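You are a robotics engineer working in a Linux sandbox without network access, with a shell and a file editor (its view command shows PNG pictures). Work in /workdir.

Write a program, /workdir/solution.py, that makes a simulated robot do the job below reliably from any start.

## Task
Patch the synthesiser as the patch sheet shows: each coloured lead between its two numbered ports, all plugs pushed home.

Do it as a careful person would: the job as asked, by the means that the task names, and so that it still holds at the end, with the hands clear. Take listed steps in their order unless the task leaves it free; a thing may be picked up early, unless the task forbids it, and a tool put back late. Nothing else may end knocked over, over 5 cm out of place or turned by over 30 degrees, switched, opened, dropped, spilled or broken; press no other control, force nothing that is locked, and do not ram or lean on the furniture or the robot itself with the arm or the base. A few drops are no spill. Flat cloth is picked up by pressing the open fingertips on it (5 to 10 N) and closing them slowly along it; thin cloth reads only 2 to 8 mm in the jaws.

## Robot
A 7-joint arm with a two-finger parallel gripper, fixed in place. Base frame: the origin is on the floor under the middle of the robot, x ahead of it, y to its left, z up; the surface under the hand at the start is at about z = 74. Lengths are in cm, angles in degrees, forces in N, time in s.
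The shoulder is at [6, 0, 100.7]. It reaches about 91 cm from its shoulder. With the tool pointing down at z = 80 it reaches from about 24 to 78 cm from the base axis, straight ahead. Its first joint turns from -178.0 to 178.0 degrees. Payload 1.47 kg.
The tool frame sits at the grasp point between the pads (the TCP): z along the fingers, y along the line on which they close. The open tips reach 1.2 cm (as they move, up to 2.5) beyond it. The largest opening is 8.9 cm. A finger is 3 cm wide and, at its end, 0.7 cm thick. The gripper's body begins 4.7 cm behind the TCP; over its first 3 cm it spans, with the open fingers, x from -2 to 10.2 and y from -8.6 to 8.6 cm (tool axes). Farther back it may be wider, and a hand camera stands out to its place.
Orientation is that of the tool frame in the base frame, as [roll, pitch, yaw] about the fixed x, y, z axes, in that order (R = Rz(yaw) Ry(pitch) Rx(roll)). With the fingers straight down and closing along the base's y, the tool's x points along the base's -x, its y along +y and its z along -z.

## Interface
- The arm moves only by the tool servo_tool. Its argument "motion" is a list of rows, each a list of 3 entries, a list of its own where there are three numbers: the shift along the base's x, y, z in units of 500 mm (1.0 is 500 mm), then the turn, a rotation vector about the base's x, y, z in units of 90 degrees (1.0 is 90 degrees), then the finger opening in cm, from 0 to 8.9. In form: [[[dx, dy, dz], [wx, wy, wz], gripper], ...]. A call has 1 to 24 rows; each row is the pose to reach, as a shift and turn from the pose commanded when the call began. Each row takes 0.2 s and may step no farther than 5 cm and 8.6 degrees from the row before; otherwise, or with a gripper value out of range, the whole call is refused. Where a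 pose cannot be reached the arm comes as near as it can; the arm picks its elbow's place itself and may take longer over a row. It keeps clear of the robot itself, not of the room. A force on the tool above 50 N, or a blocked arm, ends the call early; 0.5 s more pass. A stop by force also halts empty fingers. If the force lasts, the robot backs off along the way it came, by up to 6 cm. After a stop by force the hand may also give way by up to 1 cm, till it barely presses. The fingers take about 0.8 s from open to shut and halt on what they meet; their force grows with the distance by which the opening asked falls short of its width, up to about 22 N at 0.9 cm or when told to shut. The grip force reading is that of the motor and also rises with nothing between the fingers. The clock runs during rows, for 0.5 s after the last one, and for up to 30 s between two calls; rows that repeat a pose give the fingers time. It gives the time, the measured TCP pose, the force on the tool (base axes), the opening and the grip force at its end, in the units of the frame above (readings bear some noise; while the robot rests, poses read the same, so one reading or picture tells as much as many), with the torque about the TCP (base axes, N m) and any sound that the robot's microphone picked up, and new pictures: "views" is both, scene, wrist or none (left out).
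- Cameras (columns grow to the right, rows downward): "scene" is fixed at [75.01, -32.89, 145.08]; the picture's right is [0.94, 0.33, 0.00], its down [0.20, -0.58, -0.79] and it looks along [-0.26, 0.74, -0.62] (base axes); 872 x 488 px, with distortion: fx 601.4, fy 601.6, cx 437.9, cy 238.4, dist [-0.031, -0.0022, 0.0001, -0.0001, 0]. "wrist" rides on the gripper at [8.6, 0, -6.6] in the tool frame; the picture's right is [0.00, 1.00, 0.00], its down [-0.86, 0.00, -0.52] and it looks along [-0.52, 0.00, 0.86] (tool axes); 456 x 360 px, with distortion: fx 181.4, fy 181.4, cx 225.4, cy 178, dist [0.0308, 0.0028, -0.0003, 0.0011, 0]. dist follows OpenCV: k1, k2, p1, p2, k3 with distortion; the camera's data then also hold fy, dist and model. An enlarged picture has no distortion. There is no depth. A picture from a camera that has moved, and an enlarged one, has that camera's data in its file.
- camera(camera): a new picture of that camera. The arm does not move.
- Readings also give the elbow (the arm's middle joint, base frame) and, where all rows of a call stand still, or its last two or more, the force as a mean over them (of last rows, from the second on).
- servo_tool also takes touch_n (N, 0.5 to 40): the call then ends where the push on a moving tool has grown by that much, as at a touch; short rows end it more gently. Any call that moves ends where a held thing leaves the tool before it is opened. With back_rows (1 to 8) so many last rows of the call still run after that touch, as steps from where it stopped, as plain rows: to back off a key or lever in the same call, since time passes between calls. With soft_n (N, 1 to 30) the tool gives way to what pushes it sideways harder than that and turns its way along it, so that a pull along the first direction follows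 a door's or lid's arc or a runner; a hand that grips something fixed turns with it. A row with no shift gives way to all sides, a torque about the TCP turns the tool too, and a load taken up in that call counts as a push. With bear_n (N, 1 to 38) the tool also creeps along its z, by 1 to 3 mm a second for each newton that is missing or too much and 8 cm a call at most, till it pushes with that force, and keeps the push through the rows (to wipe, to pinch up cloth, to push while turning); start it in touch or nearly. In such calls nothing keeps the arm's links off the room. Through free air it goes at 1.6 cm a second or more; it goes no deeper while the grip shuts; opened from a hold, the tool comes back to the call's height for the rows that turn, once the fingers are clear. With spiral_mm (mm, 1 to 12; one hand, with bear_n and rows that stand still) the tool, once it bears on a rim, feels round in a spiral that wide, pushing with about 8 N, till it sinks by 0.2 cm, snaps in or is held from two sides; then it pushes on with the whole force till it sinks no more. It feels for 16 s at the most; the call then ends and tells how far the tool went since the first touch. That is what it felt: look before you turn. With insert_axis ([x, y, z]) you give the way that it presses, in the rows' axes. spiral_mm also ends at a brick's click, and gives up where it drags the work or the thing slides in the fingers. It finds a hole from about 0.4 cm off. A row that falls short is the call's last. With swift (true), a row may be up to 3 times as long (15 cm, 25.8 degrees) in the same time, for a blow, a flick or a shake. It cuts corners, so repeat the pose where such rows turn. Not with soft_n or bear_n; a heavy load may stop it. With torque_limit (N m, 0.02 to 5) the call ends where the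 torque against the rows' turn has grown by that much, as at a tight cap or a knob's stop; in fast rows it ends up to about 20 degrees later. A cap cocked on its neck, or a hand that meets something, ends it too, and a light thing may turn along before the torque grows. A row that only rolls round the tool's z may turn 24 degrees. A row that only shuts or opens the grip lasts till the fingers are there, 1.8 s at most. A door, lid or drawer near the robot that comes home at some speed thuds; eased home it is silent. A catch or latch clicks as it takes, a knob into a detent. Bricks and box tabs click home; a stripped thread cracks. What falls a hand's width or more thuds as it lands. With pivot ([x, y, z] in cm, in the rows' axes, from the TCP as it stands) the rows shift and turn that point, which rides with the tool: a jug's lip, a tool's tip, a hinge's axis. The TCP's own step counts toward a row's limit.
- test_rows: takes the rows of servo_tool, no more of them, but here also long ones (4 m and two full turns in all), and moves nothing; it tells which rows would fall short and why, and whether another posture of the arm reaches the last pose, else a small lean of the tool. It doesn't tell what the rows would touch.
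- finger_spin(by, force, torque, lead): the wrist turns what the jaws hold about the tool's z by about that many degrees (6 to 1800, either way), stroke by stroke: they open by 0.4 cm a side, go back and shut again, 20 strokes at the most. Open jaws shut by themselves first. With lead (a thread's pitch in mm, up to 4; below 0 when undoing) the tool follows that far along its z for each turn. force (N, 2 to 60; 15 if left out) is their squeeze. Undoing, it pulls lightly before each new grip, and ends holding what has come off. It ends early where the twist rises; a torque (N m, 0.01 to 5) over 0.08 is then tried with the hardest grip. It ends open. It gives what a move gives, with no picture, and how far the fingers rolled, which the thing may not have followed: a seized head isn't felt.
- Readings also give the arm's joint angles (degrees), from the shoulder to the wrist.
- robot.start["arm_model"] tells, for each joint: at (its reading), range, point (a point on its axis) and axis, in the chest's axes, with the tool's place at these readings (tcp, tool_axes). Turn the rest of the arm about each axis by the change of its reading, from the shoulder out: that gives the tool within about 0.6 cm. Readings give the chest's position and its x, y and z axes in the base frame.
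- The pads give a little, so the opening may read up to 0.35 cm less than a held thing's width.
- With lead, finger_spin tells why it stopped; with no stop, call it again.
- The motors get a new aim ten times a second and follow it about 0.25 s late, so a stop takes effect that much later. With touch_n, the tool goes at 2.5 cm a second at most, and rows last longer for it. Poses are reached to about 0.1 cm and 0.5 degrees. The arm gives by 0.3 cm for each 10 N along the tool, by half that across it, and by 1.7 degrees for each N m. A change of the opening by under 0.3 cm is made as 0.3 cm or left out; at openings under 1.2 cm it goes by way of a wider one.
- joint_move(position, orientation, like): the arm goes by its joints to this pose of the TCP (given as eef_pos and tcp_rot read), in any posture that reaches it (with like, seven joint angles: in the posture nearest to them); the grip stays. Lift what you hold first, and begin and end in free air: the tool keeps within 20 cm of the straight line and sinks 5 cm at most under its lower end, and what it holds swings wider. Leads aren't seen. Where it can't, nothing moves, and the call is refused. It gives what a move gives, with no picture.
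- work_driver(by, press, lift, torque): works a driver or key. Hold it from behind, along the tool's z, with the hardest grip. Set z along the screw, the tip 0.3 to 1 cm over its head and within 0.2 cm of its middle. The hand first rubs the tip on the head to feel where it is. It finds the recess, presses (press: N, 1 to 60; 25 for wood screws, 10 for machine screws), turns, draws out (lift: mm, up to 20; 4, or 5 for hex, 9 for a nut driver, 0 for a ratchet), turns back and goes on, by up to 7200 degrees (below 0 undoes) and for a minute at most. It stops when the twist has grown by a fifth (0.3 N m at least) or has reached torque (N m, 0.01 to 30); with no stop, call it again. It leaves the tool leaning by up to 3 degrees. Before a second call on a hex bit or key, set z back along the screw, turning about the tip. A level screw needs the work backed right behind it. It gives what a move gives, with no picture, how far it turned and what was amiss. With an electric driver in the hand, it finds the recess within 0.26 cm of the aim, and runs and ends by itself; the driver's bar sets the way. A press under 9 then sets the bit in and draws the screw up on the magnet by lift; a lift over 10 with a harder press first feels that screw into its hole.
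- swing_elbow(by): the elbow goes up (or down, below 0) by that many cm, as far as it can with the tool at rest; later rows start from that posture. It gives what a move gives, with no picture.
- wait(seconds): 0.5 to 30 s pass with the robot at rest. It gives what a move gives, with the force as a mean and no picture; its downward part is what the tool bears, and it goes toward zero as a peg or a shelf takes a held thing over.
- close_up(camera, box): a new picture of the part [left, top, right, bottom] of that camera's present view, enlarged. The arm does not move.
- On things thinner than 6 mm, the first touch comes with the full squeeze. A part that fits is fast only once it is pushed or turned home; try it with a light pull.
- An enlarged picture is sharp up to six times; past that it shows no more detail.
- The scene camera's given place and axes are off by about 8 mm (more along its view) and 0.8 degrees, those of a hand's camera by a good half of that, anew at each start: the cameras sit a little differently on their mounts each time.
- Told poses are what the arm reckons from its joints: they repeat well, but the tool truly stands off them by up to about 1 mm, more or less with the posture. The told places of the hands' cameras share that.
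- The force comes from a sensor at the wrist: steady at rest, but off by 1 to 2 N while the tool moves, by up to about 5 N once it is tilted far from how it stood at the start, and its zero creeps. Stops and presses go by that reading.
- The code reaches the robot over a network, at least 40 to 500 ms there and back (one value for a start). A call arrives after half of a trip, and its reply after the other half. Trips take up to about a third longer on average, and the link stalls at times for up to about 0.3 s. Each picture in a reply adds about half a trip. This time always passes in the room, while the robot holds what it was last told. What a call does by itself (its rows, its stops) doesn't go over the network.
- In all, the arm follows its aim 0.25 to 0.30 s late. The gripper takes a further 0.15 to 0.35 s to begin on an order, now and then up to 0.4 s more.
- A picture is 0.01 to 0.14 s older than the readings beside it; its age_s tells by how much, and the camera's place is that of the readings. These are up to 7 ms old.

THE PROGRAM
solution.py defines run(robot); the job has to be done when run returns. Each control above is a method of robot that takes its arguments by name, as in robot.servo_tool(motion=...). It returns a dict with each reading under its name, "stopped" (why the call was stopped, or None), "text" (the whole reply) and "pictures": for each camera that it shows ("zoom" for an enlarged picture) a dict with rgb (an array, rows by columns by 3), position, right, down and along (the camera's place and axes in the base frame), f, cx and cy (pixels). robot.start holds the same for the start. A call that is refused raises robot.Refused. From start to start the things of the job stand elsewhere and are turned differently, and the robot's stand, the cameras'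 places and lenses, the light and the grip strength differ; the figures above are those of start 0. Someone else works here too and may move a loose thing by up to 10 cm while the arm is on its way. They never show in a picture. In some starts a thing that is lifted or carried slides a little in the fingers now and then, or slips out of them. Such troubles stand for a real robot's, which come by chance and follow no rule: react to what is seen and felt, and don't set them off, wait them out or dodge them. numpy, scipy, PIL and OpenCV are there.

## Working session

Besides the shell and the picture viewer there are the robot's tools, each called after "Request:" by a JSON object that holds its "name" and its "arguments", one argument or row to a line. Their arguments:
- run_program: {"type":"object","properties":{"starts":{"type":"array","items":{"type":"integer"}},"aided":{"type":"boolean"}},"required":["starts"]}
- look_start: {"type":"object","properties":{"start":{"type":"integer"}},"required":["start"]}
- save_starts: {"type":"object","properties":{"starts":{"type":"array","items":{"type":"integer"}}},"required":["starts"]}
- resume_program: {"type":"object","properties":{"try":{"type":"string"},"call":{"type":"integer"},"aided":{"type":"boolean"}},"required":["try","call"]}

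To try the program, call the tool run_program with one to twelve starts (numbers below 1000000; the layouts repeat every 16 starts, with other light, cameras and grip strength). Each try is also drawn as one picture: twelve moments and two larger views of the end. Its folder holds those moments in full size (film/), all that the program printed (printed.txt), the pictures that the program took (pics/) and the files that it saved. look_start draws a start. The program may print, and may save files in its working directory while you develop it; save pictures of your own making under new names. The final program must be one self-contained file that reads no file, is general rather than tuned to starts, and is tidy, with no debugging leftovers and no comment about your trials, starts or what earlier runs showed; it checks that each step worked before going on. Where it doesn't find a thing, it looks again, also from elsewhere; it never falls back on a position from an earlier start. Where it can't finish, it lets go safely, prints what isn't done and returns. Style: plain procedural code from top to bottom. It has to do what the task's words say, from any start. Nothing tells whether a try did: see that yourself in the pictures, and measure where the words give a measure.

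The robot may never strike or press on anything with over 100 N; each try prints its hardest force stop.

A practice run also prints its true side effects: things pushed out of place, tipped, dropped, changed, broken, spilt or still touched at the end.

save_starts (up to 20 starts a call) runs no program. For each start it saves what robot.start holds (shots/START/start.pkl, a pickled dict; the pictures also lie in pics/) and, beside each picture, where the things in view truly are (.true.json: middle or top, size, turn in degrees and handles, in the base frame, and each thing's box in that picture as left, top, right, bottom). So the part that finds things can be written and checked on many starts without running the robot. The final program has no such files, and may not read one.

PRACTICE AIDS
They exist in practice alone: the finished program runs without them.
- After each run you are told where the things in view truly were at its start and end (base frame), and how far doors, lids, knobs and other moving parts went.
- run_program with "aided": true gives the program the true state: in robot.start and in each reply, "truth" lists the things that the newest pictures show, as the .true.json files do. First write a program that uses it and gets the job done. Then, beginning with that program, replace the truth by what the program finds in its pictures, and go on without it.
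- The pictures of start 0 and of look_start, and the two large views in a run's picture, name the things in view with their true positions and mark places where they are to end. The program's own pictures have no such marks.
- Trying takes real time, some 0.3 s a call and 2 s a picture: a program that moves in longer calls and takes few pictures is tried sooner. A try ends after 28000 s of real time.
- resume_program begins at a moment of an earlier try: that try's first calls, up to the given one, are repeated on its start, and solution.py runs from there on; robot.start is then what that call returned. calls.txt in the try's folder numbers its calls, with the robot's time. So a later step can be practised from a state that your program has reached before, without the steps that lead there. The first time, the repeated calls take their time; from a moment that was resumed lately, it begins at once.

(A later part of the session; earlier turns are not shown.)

```bash
cd /workdir && cat src/25_board.py src/30_sheet.py src/40_synth.py src/dev_log.py; cat build.sh lg.sh edit.py; cat t39.py
```

```text
# ---------------------------------------------------------------- the board with the leads

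def search_board(pic):
    """The middle and heading of a tan oblong streaked with thin leads, or None."""
    grid = plane(at_height(SHOULDER, BOARD), rightward(90.0), -ahead(90.0), 180.0, 180.0, 0.25)
    rgb = sample(pic, pic["rgb"], grid)
    shade, lit = tint(rgb), rgb.max(2) > 0.35 * np.percentile(pic["rgb"].max(2), 90)
    tan = lit & (np.abs(shade - TAN) < [0.15, 0.23]).all(2)
    streaks = lit & (cv2.morphologyEx(shade[..., 1], cv2.MORPH_TOPHAT, np.ones((7, 7), np.uint8)) > 0.3)
    tan, streaks, grid = (cv2.resize(np.float32(m), None, fx=0.25, fy=0.25, interpolation=cv2.INTER_AREA)
                          for m in (tan, streaks, grid))
    offsets = plane(np.zeros(3), rightward(90.0), -ahead(90.0), 52.0, 52.0, 1.0)
    best = (0.33, None)
    for heading in np.arange(0.0, 180.0, 3.0):
        beyond = np.maximum(np.abs(offsets @ rightward(heading)) - BOARD_SIZE[0] / 2,
                            np.abs(offsets @ ahead(heading)) - BOARD_SIZE[1] / 2)
        inside, border = (np.float32(m / m.sum()) for m in (beyond < 0, (beyond > 0.3) & (beyond < 2.3)))
        score = cv2.filter2D(tan, -1, inside - border) * np.minimum(45 * cv2.filter2D(streaks * tan, -1, inside), 1)
        j, i = np.unravel_index(score.argmax(), score.shape)
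        if score[j, i] > best[0]:
            away = (grid[j, i] - SHOULDER) @ ahead(heading) > 0
            best = (score[j, i], (grid[j, i].astype(float), heading if away else heading - 180.0))
    return best[1]


# ---------------------------------------------------------------- the patch sheet

def dark_strips(pic):
    """Corners of the long dark four-sided patches on a light ground: top left first, then clockwise."""
    grey = cv2.GaussianBlur(log_grey(pic), (0, 0), 0.6)
    for level in np.arange(np.percentile(grey, 99) - 0.2, np.percentile(grey, 10), -0.12):
        contours, tree = cv2.findContours((grey > level).astype(np.uint8), cv2.RETR_CCOMP, cv2.CHAIN_APPROX_SIMPLE)
        for k, contour in enumerate(contours):
            if tree[0, k, 3] < 0 or cv2.contourArea(contour) < 400:
                continue
            mask = cv2.drawContours(np.zeros(grey.shape, np.uint8), [contour], 0, 1, -1) & (grey <= level)
            length = max(cv2.minAreaRect(contour)[1])
            mask = cv2.morphologyEx(mask, cv2.MORPH_CLOSE, np.ones((1, int(length / 30) * 2 + 1), np.uint8))
            mask = cv2.morphologyEx(mask, cv2.MORPH_OPEN, np.ones((3, int(length / 16) * 2 + 1), np.uint8))
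            count, labels, stats, _ = cv2.connectedComponentsWithStats(mask)
            if count < 2:
                continue
            spots = np.argwhere(labels == 1 + stats[1:, 4].argmax())[:, ::-1].astype(float)
            middle = spots.mean(0)
            axes = np.linalg.svd(spots - middle, full_matrices=False)[2]
            centre, along, across = rays(pic, [middle, middle + axes[0], middle + axes[1]])
            axes = axes * np.sign([[np.cross(centre, UP) @ (along - centre)], [centre[2] - across[2]]])
            local = (spots - middle) @ axes.T
            corners = spots[[np.argmax(local @ way) for way in ((-1, -1), (1, -1), (1, 1), (-1, 1))]]
            area = cv2.contourArea(corners.astype(np.float32))
            if 5 < np.ptp(local[:, 0]) ** 2 / max(area, 1) < 12 and 0.7 < len(spots) / area < 1.25:
                yield corners


def read_strip(pic, corners):
    """The leads as the dots under the port numbers show them, or None if they don't pair up."""
    flat = np.float32([[0, 0], [500, 0], [500, 60], [0, 60]]) + np.float32([0, 10])
    warp = cv2.getPerspectiveTransform(corners.astype(np.float32), flat)
    strip = cv2.warpPerspective(pic["rgb"], warp, (500, 70)).astype(np.float32)
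    columns = np.round(250 + (np.arange(PORTS) - (PORTS - 1) / 2) * 40.3).astype(int)
    dots = np.array([strip[52:58, x - 3:x + 4].mean((0, 1)) for x in columns])
    ground = np.median([strip[52:58, x + 18:x + 23].mean((0, 1)) for x in columns[:-1]], axis=0)
    paper = np.median(strip[2:5, 20:-20].reshape(-1, 3), axis=0)
    shades = (dots - ground) / np.maximum(paper - ground, 1)
    used = np.flatnonzero(np.abs(shades).max(1) > 0.25)
    if len(used) < 4 or len(used) % 2 or paper.mean() < 1.8 * ground.mean():
        return None
    apart = np.linalg.norm(shades[used, None] - shades[None, used], axis=2) + 9 * np.eye(len(used))
    partner, nearest = apart.argmin(1), np.sort(apart, axis=1)
    if np.any(partner[partner] != np.arange(len(used))) or np.any(nearest[:, 0] > 0.6 * nearest[:, 1]):
        return None
    return [SimpleNamespace(ports=(int(used[i]), int(used[j])), tint=tint(dots[used[[i, j]]].mean(0)) - tint(paper),
                            paper=tint(paper)) for i, j in enumerate(partner) if i < j]


def read_sheet(job):
    """Read the leads and their ports off the sheet behind the synthesiser; several readings have to agree."""
    synth, votes = job.synth, {}
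    for back, aside, height, lean in ((13, 0, 21, 55), (15, -9, 24, 52), (15, 9, 24, 52), (22, 0, 26, 45)):
        position = synth[:3] - back * ahead(synth[3]) + aside * rightward(synth[3]) + height * UP
        if not take_view_from(job, position, hand(easy_heading(job, position, synth[3], 5.0), lean)):
            continue
        pic = wrist_picture(job)
        strips = sorted(dark_strips(pic), key=lambda c: (read_strip(pic, c) is None, -np.ptp(c[:, 0])))
        if not strips:
            continue
        times = np.clip(0.7 * pic["rgb"].shape[1] / np.ptp(strips[0][:, 0]), 1.2, 3.0)
        zoom = wrist_close_up(job, pic["position"] + 40 * rays(pic, strips[0].mean(0))[0], times)
        for leads in filter(None, (read_strip(zoom, corners) for corners in dark_strips(zoom))):
            votes.setdefault(tuple(lead.ports for lead in leads), []).append(leads)
        readings = max(votes.values(), key=len, default=[])
        note(job, "sheet", {k: len(v) for k, v in votes.items()})  #DEV
        if len(readings) >= max(3, 0.7 * sum(map(len, votes.values()))):
            job.leads = readings[len(readings) // 2]
            return True
    return False


# ---------------------------------------------------------------- the synthesiser's row of ports

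def port_places(synth):
    """synth is (x, y, z, heading): the middle of the row and the way into the ports. Port 1 comes first."""
    return synth[:3] + ((np.arange(PORTS) - (PORTS - 1) / 2) * PITCH)[:, None] * rightward(synth[3])


def disc_score(face, cell):
    """How much darker each spot of a flattened panel is than its surround on every side."""
    k = int(1.0 / cell)
    y, x = np.mgrid[-k:k + 1, -k:k + 1] * cell
    r, angle = np.hypot(x, y), np.arctan2(y, x)
    masks = [r < 0.45] + [(r > 0.68) & (r < 0.95) & (np.cos(angle - q * np.pi / 4) > 0.9) for q in range(8)]
    means = [cv2.filter2D(face, -1, m.astype(np.float32) / np.float32(m.sum())) for m in masks]
    return np.min(means[1:], axis=0) - means[0]


def search_ports(pic, near, heading, turn=36.0, depth=16.0, aside=18.0):
    """The best row of twelve dark discs round a guessed place, and how many of them show."""
    grey, cell = log_grey(pic), PITCH / 16
    span = 16 * (PORTS - 1)
    best = (-np.inf, None, 0)
    for h in heading + np.arange(-turn, turn + 1, 2.0):
        for d in np.arange(-depth, depth + 0.1, 0.5):
            grid = plane(at_height(near, TABLE + PORT_HEIGHT) + d * ahead(h), rightward(h), -UP,
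                         span * cell + 2 * aside, 3.6, cell)
            score = np.clip(disc_score(sample(pic, grey, grid), cell), -0.1, 0.5)
            width = score.shape[1] - span
            each = np.array([score[5:-5, 16 * k:16 * k + width] for k in range(PORTS)])
            total = each.sum(0)
            j, i = np.unravel_index(total.argmax(), total.shape)
            if total[j, i] > best[0]:
                best = (total[j, i], np.r_[grid[j + 5, i + span // 2], h], int((each[:, j, i] > 0.15).sum()))
    return best[1], best[2]


def sight_port(pic, grey, place, heading, reach):
    """The pixel at the middle of the port's dark disc near a place, or None if it doesn't show."""
    right = rightward(heading)
    if not in_view(pic, place + 0.95 * np.array([right, -right, UP, -UP])).all():
        return None
    grid = plane(place, right, -UP, 2 + 2 * reach, 2 + 2 * reach, 0.05)
    score = disc_score(sample(pic, grey, grid), 0.05)[20:-20, 20:-20]
    j, i = np.unravel_index(score.argmax(), score.shape)
    if score[j, i] < 0.2 or min(i, j) == 0 or max(i, j) == len(score) - 1:
        return None
    middle = grid[j + 20, i + 20]
    y, x = np.mgrid[-38:39, -38:39] * 0.025
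    r = np.hypot(x, y)
    rim = (r > 0.72) & (r < 0.95)
    for _ in range(3):
        patch = sample(pic, grey, plane(middle, right, -UP, 1.9, 1.9, 0.025))
        a, b, c = np.linalg.lstsq(np.c_[np.ones(rim.sum()), x[rim], y[rim]], patch[rim], rcond=None)[0]
        dark = a + b * x + c * y - patch
        weight = np.clip(1.6 * dark / max(np.median(dark[(r > 0.3) & (r < 0.42)]), 0.05) - 0.3, 0, 1)
        weight = np.where(r < 0.35, 1.0, weight) * (r < 0.75)
        middle = middle + (right * (weight * x).sum() - UP * (weight * y).sum()) / weight.sum()
    if abs(np.sqrt(weight.sum() / np.pi) * 0.025 - DISC_RADIUS) > 0.07:
        return None
    return project(pic, middle)


def sight_ports(pic, synth, reach):
    """Indices and pixels of the free ports that show near where they are expected."""
    grey = log_grey(pic)
    seen = [(k, sight_port(pic, grey, place, synth[3], reach)) for k, place in enumerate(port_places(synth))]
    seen = [(k, uv) for k, uv in seen if uv is not None]
    return np.array([k for k, _ in seen], int), np.array([uv for _, uv in seen]).reshape(-1, 2)


def number_ports(pics, synth):
    """The row shifted by whole ports to where the most of them show; None if another shift does as well."""
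    shifted = [synth + np.r_[k * PITCH * rightward(synth[3]), 0.0] for k in range(-2, 3)]
    counts = [sum(len(sight_ports(pic, place, 0.4)[0]) for pic in pics) for place in shifted]
    return shifted[np.argmax(counts)] if counts.count(max(counts)) == 1 else None


def port_misfit(pic, synth, seen):
    """Distances between sighted and expected ports, as angles of view in milliradians."""
    return ((project(pic, port_places(synth)[seen[0]]) - seen[1]) * 1000 / pic["f"]).ravel()


def fit_synth_and_mount(pics, synth):
    """The synthesiser's place and the error of the camera's mount that fit all these views best."""
    x = np.r_[synth, np.zeros(6)]
    for reach in (1.0, 0.6, 0.4):
        seen = [sight_ports(remounted(pic, x[4:]), x[:4], reach) for pic in pics]

        def misfit(v):
            return np.concatenate([port_misfit(remounted(pic, v[4:]), v[:4], s) for pic, s in zip(pics, seen)]
                                  + [v[4:] * 3.0, [(v[2] - TABLE - PORT_HEIGHT) * 2.0]])

        fit = least_squares(misfit, x, loss="soft_l1", f_scale=1.5)
        x = fit.x
    return x[:4], x[4:], sum(len(s[0]) for s in seen), float(np.median(np.abs(fit.fun)))


def refit_synth(pic, synth):
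    """The synthesiser's place on the table from the ports in one more view, and how many of them fit."""
    place = synth
    for reach in (0.9, 0.4):
        seen = sight_ports(pic, place, reach)
        place = least_squares(lambda v: np.r_[port_misfit(pic, v, seen), (v - synth) * [1.0, 1.0, 50.0, 0.5]],
                              place, loss="soft_l1", f_scale=1.5).x
    return place, np.sum(np.abs(port_misfit(pic, place, seen)).reshape(-1, 2).max(1) < 8)


def sight_ring(pic, place, heading):
    """The middle of the bright ring round a port's hole near that place, by its upper part; None if it doesn't show."""
    r = np.hypot(*np.mgrid[-20:8, -20:21]) * 0.025
    bright, dark = (r > 0.23) & (r < 0.31), (r < 0.19) | ((r > 0.35) & (r < 0.5))
    grid = plane(place, rightward(heading), -UP, 1.8, 1.8, 0.025)[:-13]
    score = cv2.matchTemplate(sample(pic, log_grey(pic), grid), np.float32(bright / bright.sum() - dark / dark.sum()),
                              cv2.TM_CCOEFF_NORMED)
    j, i = np.unravel_index(score.argmax(), score.shape)
    return grid[j + 20, i + 20] if score[j, i] > 0.35 else None


def lettering(pic, grey, synth, spare=0.0):
    """The band of print above the ports, which no plug hides, as it shows if the synthesiser stands there."""
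    band = sample(pic, grey, plane(synth[:3] + 1.75 * UP, rightward(synth[3]), -UP, 36.0 + 2 * spare, 2.0, 0.125))
    return cv2.GaussianBlur(band, (0, 0), 0.8) - cv2.blur(band, (17, 5))


def track_synth(job, pic):
    """The synthesiser's place by its lettering, searched for widely if it has been moved; None if not found."""
    grey = log_grey(pic)

    def misfit(v):
        band = lettering(pic, grey, np.r_[v[:2], job.synth[2], v[2]])
        return (band / np.linalg.norm(band) - job.lettering / np.linalg.norm(job.lettering)).ravel()

    for turn, reach, enough in ((3.0, 1.5, 0.82), (24.0, 12.0, 0.6)):
        best = (-np.inf, None)
        for heading in job.synth[3] + np.arange(-turn, turn + 0.1, 1.0):
            for depth in np.arange(-reach, reach + 0.1, 0.3):
                middle = job.synth[:3] + depth * ahead(heading)
                scores = cv2.matchTemplate(lettering(pic, grey, np.r_[middle, heading], reach), job.lettering,
                                           cv2.TM_CCOEFF_NORMED)[0]
                if scores.max() > best[0]:
                    aside = scores.argmax() * 0.125 - reach
                    best = (scores.max(), np.r_[(middle + aside * rightward(heading))[:2], heading])
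        fit = minimize(lambda v: misfit(v) @ misfit(v), best[1], method="Nelder-Mead",
                       options=dict(initial_simplex=best[1] + np.vstack([np.zeros(3), np.diag([0.1, 0.1, 0.4])]),
                                    xatol=0.005, fatol=1e-4))
        note(job, "track", fit.x - job.synth[[0, 1, 3]], 1 - fit.fun / 2)  #DEV
        if 1 - fit.fun / 2 > enough:
            return np.r_[fit.x[:2], job.synth[2], fit.x[2]]
    return None


def survey_synth(job, near, heading):
    """Find the ports, and use them from several sides to learn how the camera sits on the hand."""
    job.mount = np.zeros(6)
    pics = [wrist_picture(job)]
    synth, count = search_ports(pics[0], near, heading)
    if count < PORTS - 2:
        return False
    for back, aside, height, turn, lean, roll in ((11, 0, 14, 0, 48, 0), (7, -5, 8, 0, 20, -12),
                                                  (7, 7, 8, 22, 20, 10), (10, 0, 7, 0, 0, 0)):
        position = synth[:3] - back * ahead(synth[3]) + job.side * aside * rightward(synth[3]) + height * UP
        rotation = hand(easy_heading(job, position, synth[3] + job.side * turn, 0.0), lean, job.side * roll)
        if within_reach(job, [(position, rotation)]) and move(job, position, rotation, rest=3):
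            pics.append(wrist_picture(job))
            pics.append(wrist_close_up(job, synth[:3], 2.0))
    synth, mount = fit_synth_and_mount(pics, synth)[:2]
    note(job, "survey0", synth)  #DEV
    synth = number_ports([remounted(pic, mount) for pic in pics], synth)
    if synth is None or len(pics) < 5:
        return False
    synth, mount, count, misfit = fit_synth_and_mount(pics, synth)
    note(job, "survey", synth, mount, count, misfit)  #DEV
    if count < 3 * PORTS or misfit > 3.0:
        return False
    job.synth, job.mount, job.lettering = synth, mount, None
    return True





import pickle as _pickle
_OUT = []
_PICS = []
_STASH = []
_TRUTH = {}
_NAMES = {(3, 7): "orange", (9, 10): "white", (1, 4): "blue", (6, 8): "pink", (5, 11): "purple"}


def NAME(job, k):
    return _NAMES.get(tuple(job.leads[k].ports), str(k))


def CHECK(job, k, p):
    S = job.synth
    d = p[:3] - S[:3]
    s = "| t %.1f s %.1f z %.2f h %.0f p %.0f" % (d @ rightward(S[3]), -d @ ahead(S[3]), p[2], wrap(p[3] - S[3]), p[4])
    T = [t for t in _TRUTH.get("last", []) if t["name"] == NAME(job, k) + " synth plug"]
    if T:
        c = p[:3] - 1.1 * plug_axis(p)
        t = min(T, key=lambda t: np.linalg.norm(c - t["centre"]))
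        d = c - t["centre"]
        s += " err " + _fmt(np.array([d @ ahead(p[3]), d @ rightward(p[3]), d[2], (p[3] - t["yaw"]) % 180 - 90, t["tilt"]]))
    return s


def _fmt(v):
    if isinstance(v, np.ndarray): return str(np.round(v.astype(float), 2).tolist())
    if isinstance(v, (float, np.floating)): return "%.2f" % v
    if isinstance(v, list): return "[" + " ".join(_fmt(x) for x in v) + "]"
    return str(v).replace("\n", " / ")


def note(job, *a):
    _OUT.append("%6.1f " % job.last["clock"] + " ".join(_fmt(v) for v in a))


def trace(job):
    r = job.last
    extra = [l for l in r["text"].split("\n") if ":" not in l or l.split(":")[0] not in (
        "clock", "eef_pos", "tcp_rot", "force", "mean force", "torque", "grip_width", "grasp_force", "joint angles", "elbow",
        "joints allow a turn about the tool's z of", "chest position", "chest axes")]
    note(job, "   .", "#%d" % job.robot.calls, np.array(r["eef_pos"]), np.array(r["tcp_rot"]), np.array(r["force"]), r["grip_width"], "j", np.round(r["joint angles"]).astype(int).tolist(), *extra)


def keep(job, pic):
    import sys
    f = sys._getframe(3)
    _PICS.append(dict(pic=pic, mount=job.mount.copy(), synth=None if job.synth is None else job.synth.copy(),
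                      pos=job.last["eef_pos"], rot=job.last["tcp_rot"], by=f.f_code.co_name, clock=job.last["clock"],
                      truth=_TRUTH.get("last"), seated=dict(job.seated)))
    note(job, "   pic", len(_PICS) - 1, f.f_code.co_name)


def stash(job, what, views=(), **kw):
    ids = [next(i for i in range(len(_PICS) - 1, -1, -1) if _PICS[i]["pic"]["rgb"] is v["rgb"]) for v in views]
    _STASH.append(dict(kw, what=what, views=ids, clock=job.last["clock"], synth=job.synth.copy(), seated=dict(job.seated)))
    _TRUTH["job"] = job
    note(job, "   stash", len(_STASH) - 1, what, ids)


class _Counted:
    def __init__(self, robot):
        self._robot, self.calls = robot, 0

    def __getattr__(self, name):
        v = getattr(self._robot, name)
        if name in ("start", "Refused"): return v

        def call(**kw):
            self.calls += 1
            r = v(**kw)
            if r.get("pictures") and "truth" in r: _TRUTH["last"] = r["truth"]
            return r
        return call


_run = run


def run(robot):
    try:
        _run(_Counted(robot))
    except Exception:
        import traceback
        _OUT.append(traceback.format_exc())
        print(_OUT[-1][-300:])
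    finally:
        open("out.txt", "w").write("\n".join(_OUT) + "\n")
        job = _TRUTH.get("job")
        _pickle.dump(dict(pics=_PICS, stash=_STASH, leads=job and job.leads, lens=job and job.lens, lettering=job and job.lettering), open("pics.pkl", "wb"))
#!/bin/bash
cd /workdir
if [ "$1" = final ]; then cat src/[0-9]*.py | grep -v '#DEV$' > solution.py
else cat src/[0-9]*.py src/dev_*.py > solution.py; fi
python3 -m py_compile solution.py
#!/bin/bash
# compact log: lg.sh run [pattern]
grep -E "^ *[0-9.]+ +(${2:-==|order|survey|sheet|relay|pinch|spiral|refused})|Error|Traceback" /workdir/runs/$1/out.txt | cut -c1-${3:-120}
def sub(f,a,b):
    f='/workdir/src/'+f
    s=open(f).read(); assert s.count(a)==1,(f,a,s.count(a)); open(f,'w').write(s.replace(a,b))
def between(f,a,b,new):
    """replace from a up to (not including) b; b None = end of file"""
    f='/workdir/src/'+f
    s=open(f).read(); assert s.count(a)==1,(f,a,s.count(a)); i=s.index(a); j=len(s) if b is None else s.index(b,i+1)
    open(f,'w').write(s[:i]+new+s[j:])
import os,re,numpy as np
R=[]
for run in sorted(os.listdir('runs')):
    if not run.startswith(('010','013','014')): continue
    txt=open(f'runs/{run}/out.txt').read()
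    for blk in re.split(r'(?<=\n)(?= *[\d.]+ close )',txt)[1:]:
        end=re.search(r' == (\w+) (\w+) (.*)',blk)
        if not end: continue
        blk=blk[:end.end()]
        g=re.search(r' grip (\S+) \S+ \[.*\] (\S+)',blk); d=re.search(r' depth (\S+)',blk); w=re.search(r' way (\S+) (\S+)',blk); z=re.search(r' z (\S+) h (\S+) p (\S+)',blk)
        if not g or not d: continue
        R.append((float(d[1]),float(g[1]),float(g[2]),float(w[1]),float(w[2]),end[3],'left the tool' in blk,' spiral ' in blk,run[:3]+'/'+run.split('start')[1],end[1]+end[2],float(z[1])))
print(len(R))
for r in sorted(R):
    if r[0]<0.3 or r[1]<1.06 or r[1]>1.12 or r[6] or r[5]!='None': print('d %.2f w %.2f tilt %.0f way %.1f %.1f'%r[:5],r[5],'LEFT'*r[6],'SP'*r[7],*r[8:])
print('spiral 014:',[sum(r[7] for r in R if r[8]==k) for k in sorted({r[8] for r in R if r[8].startswith('014')})])
print(np.histogram([r[0] for r in R],[-1,0.15,0.25,0.3,0.35,0.4,0.5,1]))
```

```bash
cd /workdir && ls runs/014 runs/014/* | head -40; ./lg.sh 014 '==|depth|width|pinch|relay' 150 | head -220
```

```text
ls: cannot access 'runs/014': No such file or directory
ls: cannot access 'runs/014/*': No such file or directory
grep: /workdir/runs/014/out.txt: No such file or directory
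```

```bash
cd /workdir && ls runs | tail -8; for r in $(ls runs | grep '^014'); do echo "## $r"; ./lg.sh $r '==|pinch|relay' 130; done; python3 t39.py
```

```text
013_start29
013_start30
013_start33
013_start47
014_start17
014_start26
014_start30
014_start47
## 014_start17
 143.1 == blue 5 None
 254.4 == blue 2 None
 365.4 == pink 9 None
 462.3 == pink 7 None
 556.8 == white 10 None
 655.5 == white 11 None
 761.4 == purple 12 None
 810.9 == purple 6 no clean grip
 847.4 pinch 4 [48.56, 22.06, 74.95] shift [1.32, -3.44, 0.0]
 874.3 == purple 6 drawn clear
 967.6 == purple 6 None
1066.4 == orange 8 None
1175.3 == orange 4 None
## 014_start26
 127.6 == pink 9 None
 225.9 == pink 7 None
 327.8 == blue 2 None
 425.5 == blue 5 None
 531.5 == orange 4 None
 627.1 == orange 8 None
 724.8 == white 11 None
 746.3 == white 10 not seen
 793.3 == white 10 no clean grip
 820.0 pinch 4 [54.86, 19.08, 74.81] shift [-3.68, 0.22, 0.0]
 844.1 == white 10 drawn clear
 931.7 == white 10 None
1030.3 == purple 6 None
1072.0 == purple 12 no clean grip
1109.3 == purple 12 no clean grip
1140.0 pinch 4 [69.44, 36.84, 74.64] shift [-3.62, 0.69, 0.0]
1164.3 == purple 12 drawn clear
1204.0 == purple 12 no clean grip
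1241.8 == purple 12 no clean grip
1272.5 pinch 4 [67.73, 38.53, 74.65] shift [-3.69, 0.17, 0.0]
1297.5 == purple 12 drawn clear
1338.7 == purple 12 no clean grip
1379.0 == purple 12 no clean grip
1410.2 pinch 4 [65.89, 40.15, 74.82] shift [-3.67, -0.35, 0.0]
1435.3 == purple 12 drawn clear
## 014_start30
 140.0 == blue 2 None
 243.9 == blue 5 None
 348.9 == white 11 None
 438.7 == white 10 None
 533.8 == pink 9 None
 630.9 == pink 7 None
 724.0 == orange 8 None
 766.8 == orange 4 no clean grip
 807.0 pinch 11 [59.04, 14.23, 74.82] shift [-7.14, -0.74, 0.0]
 834.5 == orange 4 drawn clear
 904.2 == orange 4 slipped out
 970.0 == orange 4 no clean grip
1038.0 == orange 4 no clean grip
1108.8 == orange 4 snagged
1155.8 pinch 4 [56.12, 14.46, 74.9] shift [-3.69, -0.3, 0.0]
1179.8 == orange 4 drawn clear
1271.9 == orange 4 None
1289.6 == press 4 0.41
1351.3 == press 4 0.32
1506.9 == purple 12 None
1555.5 == purple 6 no clean grip
1611.8 == purple 6 slipped out
1669.9 == purple 6 missed the port
1711.1 relay -25.00
1737.7 == purple 6 laid straight
1775.5 relay -25.00
1802.8 == purple 6 laid straight
1898.6 == purple 6 None
## 014_start47
 125.0 == blue 2 None
 213.9 == blue 5 None
 299.3 == white 11 None
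 380.2 == white 10 None
 472.5 == pink 9 None
 563.1 == pink 7 None
 610.4 == purple 6 snagged
 698.0 == orange 8 None
 799.3 == orange 4 None
 832.3 pinch 7 [36.68, 60.24, 74.69] shift [-5.18, -0.24, 0.0]
 855.7 == purple 6 drawn clear
 945.1 == purple 6 None
1038.7 == purple 12 None
244
d -0.61 w 2.08 tilt 6 way 0.7 2.8 no clean grip   013/21 white11 74.9
d -0.53 w 2.07 tilt 3 way 0.0 1.9 no clean grip   013/29 white11 74.95
d -0.48 w 2.08 tilt 4 way 2.0 0.6 no clean grip   010/3 purple6 75.07
d -0.47 w 2.07 tilt 3 way 0.0 0.6 no clean grip   013/29 white11 74.97
d -0.47 w 2.08 tilt 3 way 1.6 2.5 no clean grip   013/28 purple6 75.0
d -0.47 w 2.08 tilt 5 way 0.0 0.5 no clean grip   013/21 white11 75.05
d -0.26 w 2.08 tilt 3 way 2.4 3.1 no clean grip   013/33 purple6 75.01
d -0.21 w 2.07 tilt 3 way 0.0 2.4 no clean grip   013/30 purple6 75.47
d -0.18 w 2.07 tilt 3 way 1.2 1.2 no clean grip   014/30 orange4 74.99
d -0.18 w 2.08 tilt 3 way 0.4 0.3 no clean grip   010/3 white11 75.1
d -0.13 w 2.07 tilt 7 way 1.6 4.0 no clean grip   013/30 purple12 75.12
d -0.10 w 2.07 tilt 7 way 2.3 4.3 no clean grip   013/30 purple12 75.17
d -0.09 w 2.08 tilt 3 way 2.3 2.4 no clean grip   013/27 purple6 75.03
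d -0.08 w 2.12 tilt 3 way 2.2 2.3 no clean grip   014/17 purple6 75.09
d -0.07 w 2.07 tilt 3 way 2.6 3.5 no clean grip   013/22 purple12 75.05
d -0.00 w 2.07 tilt 3 way 2.5 3.0 no clean grip   013/29 purple12 74.89
d 0.04 w 2.08 tilt 4 way 0.5 0.7 no clean grip   013/23 white11 74.99
d 0.09 w 2.08 tilt 18 way 0.0 0.0 no clean grip   014/26 purple12 74.62
d 0.10 w 2.08 tilt 14 way 0.0 0.0 no clean grip   014/26 purple12 74.59
d 0.10 w 2.08 tilt 18 way 0.0 0.0 no clean grip   014/26 purple12 74.63
d 0.12 w 2.08 tilt 18 way 0.0 0.0 no clean grip   014/26 purple12 74.6
d 0.13 w 2.08 tilt 14 way 0.0 0.0 no clean grip   014/26 purple12 74.59
d 0.14 w 2.08 tilt 18 way 0.0 0.0 no clean grip   014/26 purple12 74.66
d 0.15 w 1.05 tilt 3 way 0.4 0.4 None LEFT SP 013/47 orange4 74.95
d 0.16 w 1.08 tilt 3 way 1.3 1.7 None   013/21 purple6 75.0
d 0.17 w 1.08 tilt 10 way 0.2 0.2 None   013/29 purple6 74.47
d 0.18 w 0.00 tilt 3 way 0.2 0.5 no clean grip   014/30 purple6 75.01
d 0.18 w 1.04 tilt 7 way 3.1 3.1 no clean grip   014/26 white10 74.58
d 0.19 w 0.00 tilt 18 way 0.0 0.0 no clean grip   013/25 purple6 74.72
d 0.20 w 1.00 tilt 4 way 0.6 1.4 slipped out LEFT  014/30 purple6 75.02
d 0.20 w 1.07 tilt 3 way 0.7 1.9 None LEFT  013/23 purple12 74.99
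d 0.20 w 1.08 tilt 4 way 1.3 1.3 None   014/26 purple6 74.96
d 0.21 w 1.04 tilt 3 way 0.5 0.7 None LEFT  014/30 orange4 75.09
d 0.22 w 0.00 tilt 18 way 0.0 0.0 no clean grip   013/25 purple6 74.71
d 0.23 w 1.04 tilt 3 way 1.1 2.3 missed the port LEFT  014/30 purple6 75.03
d 0.26 w 0.30 tilt 3 way 0.5 1.1 no clean grip   014/30 orange4 75.07
d 0.27 w 0.99 tilt 5 way 0.0 0.0 None LEFT  013/25 white10 74.7
d 0.27 w 1.09 tilt 3 way 1.3 1.3 no clean grip   013/47 orange4 74.83
d 0.28 w 0.30 tilt 3 way 0.5 1.1 no clean grip   014/30 orange4 75.03
d 0.28 w 1.09 tilt 3 way 0.0 0.0 None   013/33 orange4 74.91
d 0.28 w 1.09 tilt 3 way 0.6 0.9 None   014/47 purple6 74.97
d 0.29 w 1.08 tilt 3 way 0.0 0.0 None   013/29 orange4 74.84
d 0.29 w 1.09 tilt 3 way 1.3 1.3 None   014/47 orange4 74.82
d 0.29 w 1.15 tilt 3 way 0.3 1.1 snagged   014/30 orange4 75.06
d 0.36 w 1.09 tilt 18 way 0.0 0.0 port not seen   013/47 blue2 74.88
d 0.36 w 1.11 tilt 3 way 0.9 1.0 slipped out   014/30 orange4 75.05
d 0.40 w 1.09 tilt 3 way 3.8 0.1 no clean grip   010/10 white10 74.96
d 0.42 w 1.08 tilt 3 way 2.6 0.0 no clean grip   010/8 purple12 74.87
d 0.44 w 1.08 tilt 3 way 0.0 0.0 snagged   010/3 blue2 75.01
d 0.45 w 1.07 tilt 3 way 1.3 1.3 port not seen   013/30 purple12 74.97
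d 0.45 w 1.09 tilt 3 way 0.0 0.0 no clean grip   013/27 white11 74.98
d 0.48 w 1.09 tilt 3 way 0.0 0.0 no clean grip   013/28 pink7 75.01
d 0.48 w 1.13 tilt 3 way 0.0 0.0 None   010/0 white10 75.11
d 0.49 w 1.09 tilt 3 way 0.0 0.0 no clean grip   013/27 pink7 75.03
d 0.53 w 1.09 tilt 3 way 0.0 0.0 no clean grip   013/28 white11 75.0
d 0.57 w 1.09 tilt 4 way 1.1 1.1 snagged   014/47 purple6 74.96
d 0.58 w 1.09 tilt 9 way 4.9 5.0 no clean grip   013/47 purple12 75.04
d 0.68 w 1.07 tilt 3 way 0.0 0.0 no clean grip   013/30 white10 75.07
spiral 014: [0, 1, 1, 0]
(array([23, 12,  9, 21, 26, 91, 62]), array([-1.  ,  0.15,  0.25,  0.3 ,  0.35,  0.4 ,  0.5 ,  1.  ]))
```

```bash
cd /workdir && for r in $(ls runs | grep -E '^01[34]'); do grep -E "^ *[0-9.]+ +(pinch|depth|width|haul|==)" runs/$r/out.txt | awk -v r=$r '/pinch/{p=1; printf "%s i=%s ", r, $3} p&&/depth/{printf "d=%s ", $3} p&&/width/{printf "w=%s ", $3} p&&/haul/{printf "h=%s/%s ", $3,$4} p&&/==/{print $3,$4; p=0}'; done; cat t40.py; cat vs.py
```

```text
013_start21 i=4 d=0.56 w=0.33 h=True/0.24 h=True/0.57 white 11
013_start21 i=4 d=0.44 w=0.33 h=True/0.67 h=True/0.71 white 11
013_start21 i=8 d=-0.01 w=0.00 purple 6
013_start21 i=11 d=0.40 w=0.36 h=True/0.51 h=True/0.41 purple 6
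013_start22 i=10 d=0.14 w=0.35 h=True/0.20 h=True/0.36 purple 12
013_start23 i=5 d=0.65 w=0.32 h=True/0.51 h=True/0.37 white 11
013_start25 i=7 d=0.33 w=0.36 h=True/0.50 h=True/0.79 purple 6
013_start27 i=4 d=0.44 w=0.32 h=True/0.14 h=True/0.35 purple 6
013_start28 i=4 d=0.44 w=0.33 h=True/0.24 h=True/0.79 purple 6
013_start29 i=4 d=0.49 w=0.32 h=True/0.75 h=True/0.42 white 11
013_start29 i=4 d=0.43 w=0.36 h=True/0.67 h=True/0.32 white 11
013_start29 i=12 d=-0.02 w=0.36 h=True/0.22 h=True/0.33 purple 12
013_start30 i=11 d=0.74 w=0.30 h=True/0.20 h=True/3.23 purple 12
013_start30 i=7 d=0.38 w=0.00 purple 12
013_start30 i=12 d=0.69 w=0.33 h=True/0.49 h=True/0.14 purple 12
013_start33 i=4 d=0.36 w=0.31 h=True/0.30 h=True/0.24 purple 6
013_start47 i=4 d=0.47 w=0.27 h=True/0.71 h=True/0.45 orange 4
013_start47 i=4 purple 12
013_start47 i=4 purple 12
013_start47 i=4 purple 12
013_start47 i=5 purple 12
014_start17 i=4 d=0.54 w=0.32 h=True/0.51 h=True/0.67 purple 6
014_start26 i=4 d=0.40 w=0.36 h=True/0.35 h=True/0.73 white 10
014_start26 i=4 d=0.24 w=0.28 h=True/0.10 h=True/0.42 purple 12
014_start26 i=4 d=0.24 w=0.28 h=True/0.32 h=True/0.49 purple 12
014_start26 i=4 d=0.39 w=0.32 h=True/0.46 h=True/0.22 purple 12
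014_start30 i=11 d=0.41 w=0.33 h=True/0.22 h=True/0.17 orange 4
014_start30 i=4 d=0.17 w=0.37 h=True/0.33 h=True/0.10 orange 4
014_start47 i=7 d=0.27 w=0.35 h=True/0.59 h=True/0.33 purple 6
from lib import *
ims=[]
for run,ids in (('014_start26',(12,15,18,19,22)),('014_start30',(7,9,10,13,20,21,23)),('013_start25',None),('013_start23',None)):
    job,P,S=load_run(run)
    if ids is None: ids=[i for i,e in enumerate(S) if e['what']=='pull'][:2]+[i for i,e in enumerate(S) if e['what']=='grasp'][3:4]
    for i in ids:
        e=S[i]; job.synth=e['synth']; job.seated=e['seated']; pl=e['plug']; k=e['k']
        mid=grasp_point(pl) if e['what']=='grasp' else at_height(pl[:3]-8*plug_axis(pl),BOARD+RADIUS)
        views=[with_shares(job,p,np.linalg.norm(mid-p['position'])) for p in (pic_of(job,P[j]) for j in e['views'])]
        pt,h=(grasp_point(pl),pl[3]) if e['what']=='grasp' else (e['path'][4],bearing(e['path'][2]-e['path'][6]))
        t=time.time(); a=way_aside(job,views,e['chart'],k,pt,h); dt=time.time()-t
        v=views[1]; im=np.uint8(np.clip(v['rgb']*(200/np.percentile(v['rgb'],98)),0,255))
        for c,col in ((pt,(255,255,0)),(pt+a,(0,255,0))):
            q=project(v,np.array([at_height(c,BOARD)+x*ahead(h)+y*rightward(h) for x,y in ((1.5,1.75),(1.5,-1.75),(-1.5,-1.75),(-1.5,1.75))]))
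            cv2.polylines(im,[q.astype(np.int32)],True,col,1)
        cs,_=cv2.findContours(np.uint8(v['board']),cv2.RETR_LIST,cv2.CHAIN_APPROX_NONE); cv2.drawContours(im,cs,-1,(255,0,0),1)
        im=im[::-1,::-1].copy(); cv2.putText(im,f"{run[-2:]} {i} {e['what']}",(5,25),0,0.8,(0,255,0),2); ims.append(im)
print(dt); dev.sheet(ims,5,scale=0.62)
"""view stash entries: vs.py run idx..."""
from lib import *
job,P,S=load_run(sys.argv[1]); ims=[]
for i in map(int,sys.argv[2:]):
    e=S[i]; job.synth=e['synth']; job.seated=e['seated']; row_=[]
    for j in e['views']:
        p=pic_of(job,P[j]); im=p['rgb'].copy()
        if 'plug' in e:
            pl=e['plug']
            for b in (0,BARREL): cv2.circle(im,tuple(map(int,project(p,pl[:3]-b*plug_axis(pl)))),2,(0,255,0) if b==0 else (255,0,0),-1)
        for u in project(p,e.get('path',np.zeros((0,3)))).astype(int): cv2.circle(im,tuple(map(int,u)),1,(0,255,255),-1)
        row_.append(im[::-1,::-1])
    if 'chart' in e:
        c=draw_chart(e['chart'],e['plug'],e.get('path'),22 if 'path' in e else 14)
        row_.append(c[:360,:456])
    else:
        d=29 if len(e['views'])==1 else 19
        row_.append(show(with_shares(job,p,d))[::-1,::-1])
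    ims+=row_+[np.zeros((2,2,3),np.uint8)]*(4-len(row_))
dev.sheet(ims,4,scale=0.8)
```

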